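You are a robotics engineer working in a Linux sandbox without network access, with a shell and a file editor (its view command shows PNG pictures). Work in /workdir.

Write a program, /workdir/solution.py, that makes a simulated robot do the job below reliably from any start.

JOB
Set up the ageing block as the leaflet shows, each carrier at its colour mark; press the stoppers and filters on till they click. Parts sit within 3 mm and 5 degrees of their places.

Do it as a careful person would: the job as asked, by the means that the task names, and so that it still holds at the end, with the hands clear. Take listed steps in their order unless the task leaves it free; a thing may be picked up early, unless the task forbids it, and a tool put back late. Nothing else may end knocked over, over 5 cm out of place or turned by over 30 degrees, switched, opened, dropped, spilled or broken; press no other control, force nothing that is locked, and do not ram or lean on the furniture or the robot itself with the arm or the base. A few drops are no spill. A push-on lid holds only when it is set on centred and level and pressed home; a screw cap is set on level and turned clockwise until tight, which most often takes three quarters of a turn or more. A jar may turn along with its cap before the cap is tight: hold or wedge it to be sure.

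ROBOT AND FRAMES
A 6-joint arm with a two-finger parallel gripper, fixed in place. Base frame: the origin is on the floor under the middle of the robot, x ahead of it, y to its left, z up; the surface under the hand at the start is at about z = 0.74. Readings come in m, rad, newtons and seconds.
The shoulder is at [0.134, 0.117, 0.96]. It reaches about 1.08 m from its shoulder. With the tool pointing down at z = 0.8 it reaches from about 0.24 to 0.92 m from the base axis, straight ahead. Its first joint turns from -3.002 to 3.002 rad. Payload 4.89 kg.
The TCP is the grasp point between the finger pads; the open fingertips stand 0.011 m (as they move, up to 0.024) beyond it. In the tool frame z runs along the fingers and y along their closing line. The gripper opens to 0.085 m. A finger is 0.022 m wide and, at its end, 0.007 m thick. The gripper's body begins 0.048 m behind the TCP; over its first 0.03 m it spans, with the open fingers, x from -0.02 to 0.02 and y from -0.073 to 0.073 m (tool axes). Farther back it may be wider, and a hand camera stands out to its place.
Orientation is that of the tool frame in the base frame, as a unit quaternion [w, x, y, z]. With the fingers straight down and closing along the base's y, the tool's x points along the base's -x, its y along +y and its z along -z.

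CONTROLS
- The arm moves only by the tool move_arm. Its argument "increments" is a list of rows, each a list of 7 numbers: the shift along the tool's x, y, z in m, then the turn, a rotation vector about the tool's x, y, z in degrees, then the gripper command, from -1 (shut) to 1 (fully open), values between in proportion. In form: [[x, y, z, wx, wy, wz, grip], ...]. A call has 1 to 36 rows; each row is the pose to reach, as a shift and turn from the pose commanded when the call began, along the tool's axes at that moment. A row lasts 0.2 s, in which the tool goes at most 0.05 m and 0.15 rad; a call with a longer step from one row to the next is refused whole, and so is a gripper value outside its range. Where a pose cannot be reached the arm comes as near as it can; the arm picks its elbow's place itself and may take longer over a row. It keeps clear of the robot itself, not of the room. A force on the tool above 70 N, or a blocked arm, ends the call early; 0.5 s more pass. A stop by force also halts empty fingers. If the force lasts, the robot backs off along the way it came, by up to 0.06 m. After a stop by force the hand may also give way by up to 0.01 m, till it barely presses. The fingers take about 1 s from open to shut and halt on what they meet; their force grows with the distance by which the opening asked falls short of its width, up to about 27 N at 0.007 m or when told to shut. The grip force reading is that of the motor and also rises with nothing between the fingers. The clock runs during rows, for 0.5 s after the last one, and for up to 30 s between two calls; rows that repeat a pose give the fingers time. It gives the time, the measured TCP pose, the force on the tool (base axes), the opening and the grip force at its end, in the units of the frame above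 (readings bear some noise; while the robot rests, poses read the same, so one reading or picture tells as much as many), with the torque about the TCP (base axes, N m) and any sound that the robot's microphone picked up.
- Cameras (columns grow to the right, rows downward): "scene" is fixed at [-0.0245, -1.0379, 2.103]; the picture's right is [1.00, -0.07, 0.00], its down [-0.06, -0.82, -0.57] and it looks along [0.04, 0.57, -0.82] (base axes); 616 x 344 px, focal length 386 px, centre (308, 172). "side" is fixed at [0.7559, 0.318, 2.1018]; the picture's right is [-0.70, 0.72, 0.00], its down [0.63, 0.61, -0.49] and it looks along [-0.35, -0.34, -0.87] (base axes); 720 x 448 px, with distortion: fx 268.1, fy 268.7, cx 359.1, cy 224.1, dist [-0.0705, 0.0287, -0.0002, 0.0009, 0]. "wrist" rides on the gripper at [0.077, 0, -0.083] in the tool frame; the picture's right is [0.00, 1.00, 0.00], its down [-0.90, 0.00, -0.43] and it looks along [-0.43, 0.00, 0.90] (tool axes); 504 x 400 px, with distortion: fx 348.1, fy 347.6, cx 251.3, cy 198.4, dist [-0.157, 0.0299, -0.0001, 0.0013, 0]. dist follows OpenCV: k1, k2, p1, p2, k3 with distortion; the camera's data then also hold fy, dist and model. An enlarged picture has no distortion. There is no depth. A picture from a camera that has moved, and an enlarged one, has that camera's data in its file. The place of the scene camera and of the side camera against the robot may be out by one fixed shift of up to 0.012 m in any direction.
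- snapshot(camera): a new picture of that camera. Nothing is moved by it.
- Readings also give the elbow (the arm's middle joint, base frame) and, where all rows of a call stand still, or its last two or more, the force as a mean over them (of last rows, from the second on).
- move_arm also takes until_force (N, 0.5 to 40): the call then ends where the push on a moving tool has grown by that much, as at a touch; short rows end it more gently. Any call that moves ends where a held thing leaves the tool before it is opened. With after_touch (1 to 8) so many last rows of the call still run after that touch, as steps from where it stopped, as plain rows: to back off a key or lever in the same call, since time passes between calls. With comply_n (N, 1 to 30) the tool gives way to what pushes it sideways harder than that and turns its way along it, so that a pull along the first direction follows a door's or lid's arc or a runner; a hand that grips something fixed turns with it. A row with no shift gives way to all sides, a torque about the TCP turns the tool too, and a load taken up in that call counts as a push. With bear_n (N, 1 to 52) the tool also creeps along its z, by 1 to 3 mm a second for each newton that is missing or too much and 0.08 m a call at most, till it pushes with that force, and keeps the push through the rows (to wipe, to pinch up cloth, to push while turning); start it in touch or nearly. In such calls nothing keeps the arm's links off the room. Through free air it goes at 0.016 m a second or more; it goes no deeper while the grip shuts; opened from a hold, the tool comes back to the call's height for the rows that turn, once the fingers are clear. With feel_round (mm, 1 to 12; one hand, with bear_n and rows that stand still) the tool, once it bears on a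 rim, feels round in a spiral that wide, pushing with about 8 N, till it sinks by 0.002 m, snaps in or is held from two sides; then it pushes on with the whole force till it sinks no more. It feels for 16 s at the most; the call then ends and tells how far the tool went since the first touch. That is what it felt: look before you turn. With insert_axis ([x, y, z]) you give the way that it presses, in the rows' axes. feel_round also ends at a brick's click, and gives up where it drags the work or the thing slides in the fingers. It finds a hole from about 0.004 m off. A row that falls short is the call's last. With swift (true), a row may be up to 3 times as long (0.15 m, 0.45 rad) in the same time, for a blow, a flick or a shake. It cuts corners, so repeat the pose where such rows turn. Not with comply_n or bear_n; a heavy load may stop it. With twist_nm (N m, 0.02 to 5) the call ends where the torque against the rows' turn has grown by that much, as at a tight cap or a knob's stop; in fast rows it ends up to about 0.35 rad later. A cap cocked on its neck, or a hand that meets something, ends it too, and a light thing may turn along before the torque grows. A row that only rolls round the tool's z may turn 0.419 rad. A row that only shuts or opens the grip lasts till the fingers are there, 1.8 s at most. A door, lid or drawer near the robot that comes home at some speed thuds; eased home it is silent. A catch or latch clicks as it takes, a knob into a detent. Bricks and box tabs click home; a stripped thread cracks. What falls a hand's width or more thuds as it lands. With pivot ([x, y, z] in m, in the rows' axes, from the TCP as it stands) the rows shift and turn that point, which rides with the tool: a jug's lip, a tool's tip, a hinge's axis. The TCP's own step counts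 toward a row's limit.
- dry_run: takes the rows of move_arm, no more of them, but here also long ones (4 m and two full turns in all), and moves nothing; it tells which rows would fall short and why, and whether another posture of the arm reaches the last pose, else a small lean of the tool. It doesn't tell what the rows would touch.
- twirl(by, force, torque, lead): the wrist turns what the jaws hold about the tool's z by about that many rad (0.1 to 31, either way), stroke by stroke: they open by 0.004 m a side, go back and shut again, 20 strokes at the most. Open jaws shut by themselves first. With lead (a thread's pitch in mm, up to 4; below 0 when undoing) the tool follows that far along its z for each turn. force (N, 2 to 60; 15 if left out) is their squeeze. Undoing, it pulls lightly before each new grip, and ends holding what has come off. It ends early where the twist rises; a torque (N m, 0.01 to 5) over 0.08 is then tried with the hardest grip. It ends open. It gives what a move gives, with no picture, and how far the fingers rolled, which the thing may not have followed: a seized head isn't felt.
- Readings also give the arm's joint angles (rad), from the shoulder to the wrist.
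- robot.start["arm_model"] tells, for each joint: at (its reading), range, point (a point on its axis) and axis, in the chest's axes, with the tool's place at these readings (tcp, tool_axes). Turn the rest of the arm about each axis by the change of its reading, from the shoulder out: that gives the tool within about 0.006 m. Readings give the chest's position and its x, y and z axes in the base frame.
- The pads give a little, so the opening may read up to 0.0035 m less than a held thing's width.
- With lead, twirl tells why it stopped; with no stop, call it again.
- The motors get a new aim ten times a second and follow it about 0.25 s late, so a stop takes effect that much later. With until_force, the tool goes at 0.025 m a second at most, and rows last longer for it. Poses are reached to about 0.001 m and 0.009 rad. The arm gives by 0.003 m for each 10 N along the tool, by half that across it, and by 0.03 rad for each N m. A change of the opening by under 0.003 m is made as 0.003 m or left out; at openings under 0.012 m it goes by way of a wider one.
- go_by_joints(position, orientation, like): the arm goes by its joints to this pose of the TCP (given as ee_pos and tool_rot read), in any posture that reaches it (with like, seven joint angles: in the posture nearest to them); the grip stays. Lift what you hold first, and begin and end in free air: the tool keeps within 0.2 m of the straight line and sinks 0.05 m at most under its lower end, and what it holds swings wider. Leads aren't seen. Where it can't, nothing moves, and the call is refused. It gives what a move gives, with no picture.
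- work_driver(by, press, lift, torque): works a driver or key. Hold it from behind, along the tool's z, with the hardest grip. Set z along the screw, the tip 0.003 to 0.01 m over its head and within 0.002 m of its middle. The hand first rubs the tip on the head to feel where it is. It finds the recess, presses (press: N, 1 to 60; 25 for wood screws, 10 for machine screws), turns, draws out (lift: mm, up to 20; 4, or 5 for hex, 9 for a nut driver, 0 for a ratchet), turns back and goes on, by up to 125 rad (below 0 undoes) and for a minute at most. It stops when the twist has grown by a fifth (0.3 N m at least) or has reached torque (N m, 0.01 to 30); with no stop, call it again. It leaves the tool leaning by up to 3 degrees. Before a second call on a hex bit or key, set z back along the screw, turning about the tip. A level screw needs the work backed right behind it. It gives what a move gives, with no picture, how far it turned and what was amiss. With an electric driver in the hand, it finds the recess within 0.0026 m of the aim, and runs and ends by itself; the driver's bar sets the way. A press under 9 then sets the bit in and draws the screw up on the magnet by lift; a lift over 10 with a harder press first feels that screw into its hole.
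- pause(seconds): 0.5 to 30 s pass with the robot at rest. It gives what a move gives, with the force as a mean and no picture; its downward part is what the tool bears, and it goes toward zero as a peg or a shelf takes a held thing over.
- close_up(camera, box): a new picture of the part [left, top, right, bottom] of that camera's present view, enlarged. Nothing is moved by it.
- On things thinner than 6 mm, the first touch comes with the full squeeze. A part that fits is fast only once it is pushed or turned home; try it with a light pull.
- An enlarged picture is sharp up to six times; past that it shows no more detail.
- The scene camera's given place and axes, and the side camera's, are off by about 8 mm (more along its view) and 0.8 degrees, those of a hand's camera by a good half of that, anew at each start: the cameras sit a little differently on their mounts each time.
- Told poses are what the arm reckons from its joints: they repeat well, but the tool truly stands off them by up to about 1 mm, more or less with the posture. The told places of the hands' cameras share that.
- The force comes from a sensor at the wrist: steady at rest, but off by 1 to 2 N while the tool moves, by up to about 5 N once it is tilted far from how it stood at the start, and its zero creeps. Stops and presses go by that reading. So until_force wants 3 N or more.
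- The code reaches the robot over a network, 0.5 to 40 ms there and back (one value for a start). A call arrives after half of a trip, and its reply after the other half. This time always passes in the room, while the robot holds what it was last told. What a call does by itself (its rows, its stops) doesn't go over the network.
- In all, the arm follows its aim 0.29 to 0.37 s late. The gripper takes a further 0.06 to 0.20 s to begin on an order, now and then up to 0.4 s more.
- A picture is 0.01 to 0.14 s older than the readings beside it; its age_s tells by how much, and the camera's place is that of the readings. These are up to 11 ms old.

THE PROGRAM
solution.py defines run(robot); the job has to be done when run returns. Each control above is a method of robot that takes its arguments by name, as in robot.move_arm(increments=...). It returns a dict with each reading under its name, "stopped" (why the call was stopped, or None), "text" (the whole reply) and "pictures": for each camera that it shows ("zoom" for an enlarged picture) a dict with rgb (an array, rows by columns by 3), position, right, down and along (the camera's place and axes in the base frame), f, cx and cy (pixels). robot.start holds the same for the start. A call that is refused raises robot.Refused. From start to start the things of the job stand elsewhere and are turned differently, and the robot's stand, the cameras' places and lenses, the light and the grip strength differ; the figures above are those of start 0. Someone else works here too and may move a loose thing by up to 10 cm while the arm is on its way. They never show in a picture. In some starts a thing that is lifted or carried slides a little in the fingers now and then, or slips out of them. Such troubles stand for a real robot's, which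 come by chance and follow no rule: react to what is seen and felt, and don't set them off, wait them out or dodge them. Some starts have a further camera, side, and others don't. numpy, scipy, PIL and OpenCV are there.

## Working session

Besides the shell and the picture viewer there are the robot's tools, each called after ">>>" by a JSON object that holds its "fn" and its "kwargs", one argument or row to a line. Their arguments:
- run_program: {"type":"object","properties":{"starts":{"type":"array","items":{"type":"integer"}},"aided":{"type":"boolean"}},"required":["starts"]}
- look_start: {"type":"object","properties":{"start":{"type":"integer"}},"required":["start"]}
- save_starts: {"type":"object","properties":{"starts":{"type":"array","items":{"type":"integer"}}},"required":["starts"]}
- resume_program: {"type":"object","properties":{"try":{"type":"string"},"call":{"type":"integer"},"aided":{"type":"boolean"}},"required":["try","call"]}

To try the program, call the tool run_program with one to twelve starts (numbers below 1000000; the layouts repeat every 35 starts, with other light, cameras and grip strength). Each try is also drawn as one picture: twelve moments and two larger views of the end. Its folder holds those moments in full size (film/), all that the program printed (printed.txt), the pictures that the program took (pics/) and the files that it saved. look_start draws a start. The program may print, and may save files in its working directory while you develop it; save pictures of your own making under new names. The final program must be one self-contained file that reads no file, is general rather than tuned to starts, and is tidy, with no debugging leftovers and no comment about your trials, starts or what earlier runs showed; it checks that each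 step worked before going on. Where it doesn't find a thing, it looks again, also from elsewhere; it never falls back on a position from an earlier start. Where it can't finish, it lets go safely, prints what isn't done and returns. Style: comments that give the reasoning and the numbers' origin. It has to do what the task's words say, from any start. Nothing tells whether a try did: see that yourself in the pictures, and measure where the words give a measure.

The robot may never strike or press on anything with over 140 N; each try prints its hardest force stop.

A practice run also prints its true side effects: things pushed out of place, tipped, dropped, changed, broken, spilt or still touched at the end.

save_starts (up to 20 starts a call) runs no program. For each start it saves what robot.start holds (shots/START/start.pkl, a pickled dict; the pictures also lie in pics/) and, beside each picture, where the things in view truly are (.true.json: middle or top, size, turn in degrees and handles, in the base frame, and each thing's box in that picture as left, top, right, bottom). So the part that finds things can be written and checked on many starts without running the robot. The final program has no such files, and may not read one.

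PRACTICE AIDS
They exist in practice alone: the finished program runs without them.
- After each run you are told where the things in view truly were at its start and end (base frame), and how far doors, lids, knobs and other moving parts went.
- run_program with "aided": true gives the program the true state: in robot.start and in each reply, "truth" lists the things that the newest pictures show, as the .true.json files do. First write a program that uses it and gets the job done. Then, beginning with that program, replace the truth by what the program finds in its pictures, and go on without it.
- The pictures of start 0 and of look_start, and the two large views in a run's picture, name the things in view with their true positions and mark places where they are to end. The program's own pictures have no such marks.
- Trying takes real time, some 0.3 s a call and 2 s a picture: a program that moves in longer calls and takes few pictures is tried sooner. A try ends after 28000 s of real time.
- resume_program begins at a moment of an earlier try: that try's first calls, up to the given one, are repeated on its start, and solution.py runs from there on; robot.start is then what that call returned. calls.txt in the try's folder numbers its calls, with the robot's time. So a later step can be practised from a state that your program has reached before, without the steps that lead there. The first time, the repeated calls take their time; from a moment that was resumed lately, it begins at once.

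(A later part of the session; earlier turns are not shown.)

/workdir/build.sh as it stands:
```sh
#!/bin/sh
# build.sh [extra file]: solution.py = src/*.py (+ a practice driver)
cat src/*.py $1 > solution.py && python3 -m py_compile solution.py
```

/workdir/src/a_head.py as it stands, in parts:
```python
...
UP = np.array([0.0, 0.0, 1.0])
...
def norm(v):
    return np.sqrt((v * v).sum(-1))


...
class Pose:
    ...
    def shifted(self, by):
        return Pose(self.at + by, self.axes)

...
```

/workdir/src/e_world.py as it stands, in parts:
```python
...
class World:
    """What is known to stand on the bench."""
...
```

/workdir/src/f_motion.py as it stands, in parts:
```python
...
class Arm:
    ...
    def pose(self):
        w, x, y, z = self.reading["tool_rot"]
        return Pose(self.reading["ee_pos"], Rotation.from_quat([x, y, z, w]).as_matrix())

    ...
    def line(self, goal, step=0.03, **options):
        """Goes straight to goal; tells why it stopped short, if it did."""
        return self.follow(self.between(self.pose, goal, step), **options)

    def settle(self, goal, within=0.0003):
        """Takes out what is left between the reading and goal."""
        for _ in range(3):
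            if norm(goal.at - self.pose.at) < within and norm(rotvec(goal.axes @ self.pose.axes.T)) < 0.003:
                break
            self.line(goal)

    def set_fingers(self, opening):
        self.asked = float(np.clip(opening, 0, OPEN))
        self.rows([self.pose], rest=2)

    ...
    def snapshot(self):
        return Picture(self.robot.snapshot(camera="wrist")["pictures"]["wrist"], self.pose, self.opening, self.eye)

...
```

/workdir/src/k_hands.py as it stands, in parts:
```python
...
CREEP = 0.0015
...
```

>>> {"fn": "resume_program", "kwargs": {
  "try": "014_start3",
  "call": 368,
  "aided": true
}}

```text
start 3: the program ran to its end; ended at 866 s after 126 calls; force stops 0; side effects: none; picture: runs/015_start3/film.png
truly, at the start (base frame, m): ageing block middle [0.738, -0.254, 0.768], turned -81.0 degrees; ageing tube middle [0.8, 0.043, 0.782], turned -94.0 degrees; specimen carrier middle [0.7, -0.533, 0.823], turned -87.0 degrees; ageing tube middle [0.548, 0.041, 0.795], turned -175.0 degrees; specimen carrier middle [0.704, -0.603, 0.823], turned -87.0 degrees; ageing tube middle [0.518, -0.062, 0.756], turned 90.0 degrees; specimen carrier middle [0.696, -0.464, 0.823], turned -87.0 degrees; dial thermometer middle [0.619, -0.521, 0.757], turned -77.0 degrees; bored stopper middle [0.643, 0.069, 0.762], turned 48.0 degrees; air filter middle [0.593, -0.692, 0.76], turned 174.0 degrees; bored stopper middle [0.602, -0.218, 0.754], turned 26.0 degrees; air filter middle [0.783, -0.693, 0.752], turned 169.0 degrees; bored stopper middle [0.627, -0.002, 0.762], turned 105.0 degrees; air filter middle [0.791, -0.488, 0.752], turned -59.0 degrees; brown kit box right lid wing middle [0.582, 0.277, 0.741], turned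 to 0.0 degrees (shut 90.0, open 0.0); brown kit box lid flap middle [0.69, 0.177, 0.741], turned to 0.0 degrees (shut 90.0, open 0.0)
truly, at the end (base frame, m): ageing block middle [0.738, -0.254, 0.768], turned -81.0 degrees; ageing tube middle [0.735, -0.233, 0.807], turned -94.0 degrees; specimen carrier middle [0.725, -0.173, 0.831], turned -77.0 degrees; ageing tube middle [0.726, -0.173, 0.807], turned 172.0 degrees; specimen carrier middle [0.735, -0.232, 0.831], turned -79.0 degrees; ageing tube middle [0.743, -0.291, 0.807], turned 27.0 degrees; specimen carrier middle [0.743, -0.292, 0.831], turned -80.0 degrees; dial thermometer middle [0.752, -0.344, 0.795], turned 53.0 degrees; bored stopper middle [0.643, 0.069, 0.762], turned 48.0 degrees; air filter middle [0.593, -0.692, 0.76], turned 174.0 degrees; bored stopper middle [0.602, -0.218, 0.754], turned 26.0 degrees; air filter middle [0.783, -0.693, 0.752], turned 169.0 degrees; bored stopper middle [0.726, -0.173, 0.863], turned 70.0 degrees; air filter middle [0.791, -0.488, 0.752], turned -59.0 degrees; ageing leaflet middle [0.939, -0.282, 0.873], turned -88.0 degrees; tube board middle [0.67, 0.012, 0.759], turned -90.0 degrees
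truly, parts that move: brown kit box right lid wing turns from 90 (shut) to 0 (open) degrees: 0 at the start, 0 to 0 on the way, 0 at the end; brown kit box lid flap turns from 90 (shut) to 0 (open) degrees: 0 at the start, 0 to 0 on the way, 0 at the end; brown kit box left lid wing turns from 90 (shut) to 0 (open) degrees: 0 at the start, 0 to 0 on the way, 0 at the end; brown kit box lid turns from 90 (shut) to 0 (open) degrees: 0 at the start, 0 to 0 on the way, 0 at the end
```

```bash
cd /workdir && cat runs/015_start3/log.txt | sed 's/np.float64//g'
```

```text
[(-78.0, 0, [0.726, -0.173, 0.831])]
asked 0.0 0.0272 43.4
0 0 [((2.1), 0.0272, True)] 0.0272 [(-78.0, 0, [0.726, -0.173, 0.831])]
-1 0 [((2.0), 0.0272, True)] 0.0272 [(-78.0, 0, [0.726, -0.173, 0.831])]
1 0 [((2.5), 0.0272, True)] 0.0272 [(-78.0, 0, [0.726, -0.173, 0.831])]
-2 0 [((-2.0), 0.0272, True)] 0.0272 [(-78.0, 0, [0.726, -0.173, 0.831])]
2 0 [((2.0), 0.0272, True)] 0.0272 [(-78.0, 0, [0.726, -0.173, 0.831])]
0 1 [((2.2), 0.0272, True)] 0.0272 [(-78.0, 0, [0.726, -0.173, 0.831])]
0 -1 [((2.1), 0.0272, True)] 0.0272 [(-78.0, 0, [0.726, -0.173, 0.831])]
-1 1 [((2.0), 0.0272, True)] 0.0272 [(-78.0, 0, [0.726, -0.173, 0.831])]
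1 -1 [((2.2), 0.0272, True)] 0.0272 [(-78.0, 0, [0.726, -0.173, 0.831])]
asked 0.0325 0.0319 0.0
0 0 [((11.5), 0.0319, False)] 0.0319 [(-77.0, 0, [0.725, -0.173, 0.831])]
-1 0 [((12.6), 0.0319, False)] 0.0319 [(-77.0, 0, [0.725, -0.173, 0.831])]
1 0 [((11.7), 0.0319, False)] 0.0319 [(-77.0, 0, [0.725, -0.173, 0.831])]
-2 0 [((12.4), 0.0319, False)] 0.0319 [(-77.0, 0, [0.725, -0.173, 0.831])]
2 0 [((12.3), 0.0319, False)] 0.0319 [(-77.0, 0, [0.725, -0.173, 0.831])]
0 1 [((12.4), 0.0319, False)] 0.0319 [(-77.0, 0, [0.725, -0.173, 0.831])]
0 -1 [((12.5), 0.0319, False)] 0.0319 [(-77.0, 0, [0.725, -0.173, 0.831])]
-1 1 [((11.9), 0.0319, False)] 0.0319 [(-77.0, 0, [0.725, -0.173, 0.831])]
1 -1 [((12.3), 0.0319, False)] 0.0319 [(-77.0, 0, [0.725, -0.173, 0.831])]
```

```bash
cd /workdir && cat > drv/x.py <<'E'


def note(*a, **k): pass
def run(robot):
    np.set_printoptions(precision=2, suppress=True, linewidth=200)
    arm = Arm(robot, World())
    pick = arm.pose
    L = open("log.txt", "w")
    over = pick.shifted(np.array([0.7257, -0.173, 0.924]) - (0.627, -0.002, 0.762))
    def yaw():
        r = robot.snapshot(camera="wrist")
        return [(t["yaw"], t["tilt"], t["centre"]) for t in r["truth"] if t["name"] in ("specimen carrier", "bored stopper") and norm(np.array(t["centre"][:2]) - over.at[:2]) < 0.02]
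    arm.set_fingers(0.0335)
    print("asked", arm.opening, arm.reading["grasp_force"], arm.force, pick.at, file=L)
    arm.line(pick.shifted(0.2 * UP)); arm.line(over.shifted(0.03 * UP)); arm.line(over)
    print(arm.opening, arm.reading["grasp_force"], yaw(), file=L)
    for dx, dy in ((0, 0), (-1, 0), (1, 0), (0, 1), (0, -1), (-2, 0), (2, 0), (0, 2), (0, -2), (-3, 0), (3, 0), (0, 3), (0, -3)):
        p = over.shifted(over.axes @ np.array([dx, dy, 0]) / 1000)
        arm.line(p); arm.settle(p)
        s = arm.line(p.shifted(-0.016 * UP), step=CREEP, until_force=4)
        out = (round(float(p.at[2] - arm.pose.at[2]) * 1000 - 4, 1), arm.opening, bool(s))
        a = yaw()
        arm.line(p, step=0.004)
        print(dx, dy, out, a, "up", arm.opening, yaw(), file=L, flush=True)
E
./build.sh drv/x.py
```

```text
(no output)
```

>>> {"fn": "resume_program", "kwargs": {
  "try": "014_start3",
  "call": 359,
  "aided": true
}}

```text
start 3: the program ran to its end; ended at 825 s after 106 calls; force stops 0; side effects: at stopper is still touched; picture: runs/016_start3/film.png
truly, at the start (base frame, m): ageing block middle [0.738, -0.254, 0.768], turned -81.0 degrees; ageing tube middle [0.8, 0.043, 0.782], turned -94.0 degrees; specimen carrier middle [0.7, -0.533, 0.823], turned -87.0 degrees; ageing tube middle [0.548, 0.041, 0.795], turned -175.0 degrees; specimen carrier middle [0.704, -0.603, 0.823], turned -87.0 degrees; ageing tube middle [0.518, -0.062, 0.756], turned 90.0 degrees; specimen carrier middle [0.696, -0.464, 0.823], turned -87.0 degrees; dial thermometer middle [0.619, -0.521, 0.757], turned -77.0 degrees; bored stopper middle [0.643, 0.069, 0.762], turned 48.0 degrees; air filter middle [0.593, -0.692, 0.76], turned 174.0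 degrees; bored stopper middle [0.602, -0.218, 0.754], turned 26.0 degrees; air filter middle [0.783, -0.693, 0.752], turned 169.0 degrees; bored stopper middle [0.627, -0.002, 0.762], turned 105.0 degrees; air filter middle [0.791, -0.488, 0.752], turned -59.0 degrees; brown kit box right lid wing middle [0.582, 0.277, 0.741], turned to 0.0 degrees (shut 90.0, open 0.0); brown kit box lid flap middle [0.69, 0.177, 0.741], turned to 0.0 degrees (shut 90.0, open 0.0)
truly, at the end (base frame, m): ageing block middle [0.738, -0.254, 0.768], turned -81.0 degrees; ageing tube middle [0.735, -0.233, 0.807], turned -94.0 degrees; specimen carrier middle [0.726, -0.173, 0.831], turned -78.0 degrees; ageing tube middle [0.727, -0.173, 0.807], turned 172.0 degrees; specimen carrier middle [0.735, -0.232, 0.831], turned -79.0 degrees; ageing tube middle [0.743, -0.291, 0.807], turned 27.0 degrees; specimen carrier middle [0.743, -0.292, 0.831], turned -80.0 degrees; dial thermometer middle [0.752, -0.344, 0.795], turned 53.0 degrees; bored stopper middle [0.643, 0.069, 0.762], turned 48.0 degrees; air filter middle [0.593, -0.692, 0.76], turned 174.0 degrees; bored stopper middle [0.602, -0.218, 0.754], turned 26.0 degrees; air filter middle [0.783, -0.693, 0.752], turned 169.0 degrees; bored stopper middle [0.725, -0.177, 0.924], turned 104.0 degrees; air filter middle [0.791, -0.488, 0.752], turned -59.0 degrees; ageing leaflet middle [0.939, -0.282, 0.873], turned -88.0 degrees; tube board middle [0.67, 0.012, 0.759], turned -90.0 degrees
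truly, parts that move: brown kit box right lid wing turns from 90 (shut) to 0 (open) degrees: 0 at the start, 0 to 0 on the way, 0 at the end; brown kit box lid flap turns from 90 (shut) to 0 (open) degrees: 0 at the start, 0 to 0 on the way, 0 at the end; brown kit box left lid wing turns from 90 (shut) to 0 (open) degrees: 0 at the start, 0 to 0 on the way, 0 at the end; brown kit box lid turns from 90 (shut) to 0 (open) degrees: 0 at the start, 0 to 0 on the way, 0 at the end
```

```bash
cd /workdir && cat runs/016_start3/log.txt | sed 's/np.float64//g'
```

```text
asked 0.034 2.0 [ 0.4 -0.7  0. ] [ 0.63 -0.    0.79]
0.034 2.2 [(-78.0, 0, [0.726, -0.173, 0.831]), (104.0, 1, [0.726, -0.173, 0.924])]
0 0 (12.1, 0.034, False) [(-78.0, 0, [0.726, -0.173, 0.831]), (104.0, 1, [0.726, -0.174, 0.908])] up 0.034 [(-78.0, 0, [0.726, -0.173, 0.831]), (104.0, 1, [0.727, -0.172, 0.924])]
-1 0 (12.3, 0.034, False) [(-78.0, 0, [0.726, -0.173, 0.831]), (104.0, 1, [0.727, -0.174, 0.907])] up 0.034 [(-78.0, 0, [0.726, -0.173, 0.831]), (104.0, 1, [0.726, -0.174, 0.924])]
1 0 (12.1, 0.034, False) [(-78.0, 0, [0.726, -0.173, 0.831]), (104.0, 1, [0.725, -0.174, 0.908])] up 0.034 [(-78.0, 0, [0.726, -0.173, 0.831]), (104.0, 1, [0.725, -0.173, 0.924])]
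0 1 (11.9, 0.034, False) [(-78.0, 0, [0.726, -0.173, 0.831]), (104.0, 1, [0.727, -0.172, 0.908])] up 0.034 [(-78.0, 0, [0.726, -0.173, 0.831]), (104.0, 1, [0.726, -0.172, 0.924])]
0 -1 (11.5, 0.034, False) [(-78.0, 0, [0.726, -0.173, 0.831]), (104.0, 1, [0.726, -0.174, 0.908])] up 0.034 [(-78.0, 0, [0.726, -0.173, 0.831]), (104.0, 1, [0.726, -0.174, 0.923])]
-2 0 (12.1, 0.034, False) [(-78.0, 1, [0.726, -0.173, 0.831]), (104.0, 1, [0.728, -0.174, 0.908])] up 0.034 [(-78.0, 0, [0.726, -0.173, 0.831]), (104.0, 0, [0.728, -0.174, 0.924])]
2 0 (11.8, 0.034, False) [(-78.0, 0, [0.725, -0.173, 0.831]), (104.0, 0, [0.724, -0.173, 0.908])] up 0.034 [(-78.0, 0, [0.726, -0.173, 0.831]), (104.0, 0, [0.724, -0.172, 0.924])]
0 2 (12.1, 0.034, False) [(-78.0, 0, [0.726, -0.173, 0.831]), (104.0, 0, [0.726, -0.172, 0.908])] up 0.034 [(-78.0, 0, [0.726, -0.173, 0.831]), (104.0, 0, [0.726, -0.171, 0.924])]
0 -2 (12.3, 0.034, False) [(-78.0, 1, [0.726, -0.174, 0.831]), (104.0, 0, [0.726, -0.176, 0.908])] up 0.034 [(-78.0, 1, [0.726, -0.174, 0.831]), (104.0, 0, [0.724, -0.175, 0.924])]
-3 0 (12.3, 0.034, False) [(-78.0, 1, [0.727, -0.174, 0.831]), (104.0, 0, [0.729, -0.174, 0.907])] up 0.034 [(-78.0, 0, [0.726, -0.173, 0.831]), (104.0, 0, [0.728, -0.174, 0.923])]
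3 0 (12.6, 0.034, False) [(-78.0, 1, [0.725, -0.173, 0.831]), (104.0, 0, [0.723, -0.173, 0.907])] up 0.034 [(-78.0, 0, [0.726, -0.173, 0.831]), (104.0, 0, [0.722, -0.172, 0.924])]
0 3 (12.2, 0.034, False) [(-78.0, 1, [0.726, -0.172, 0.831]), (104.0, 0, [0.726, -0.17, 0.908])] up 0.034 [(-78.0, 0, [0.726, -0.173, 0.831]), (104.0, 0, [0.727, -0.17, 0.924])]
0 -3 (11.4, 0.034, False) [(-78.0, 1, [0.725, -0.174, 0.831]), (104.0, 0, [0.725, -0.176, 0.908])] up 0.034 [(-78.0, 0, [0.726, -0.173, 0.831]), (104.0, 0, [0.725, -0.177, 0.924])]
```

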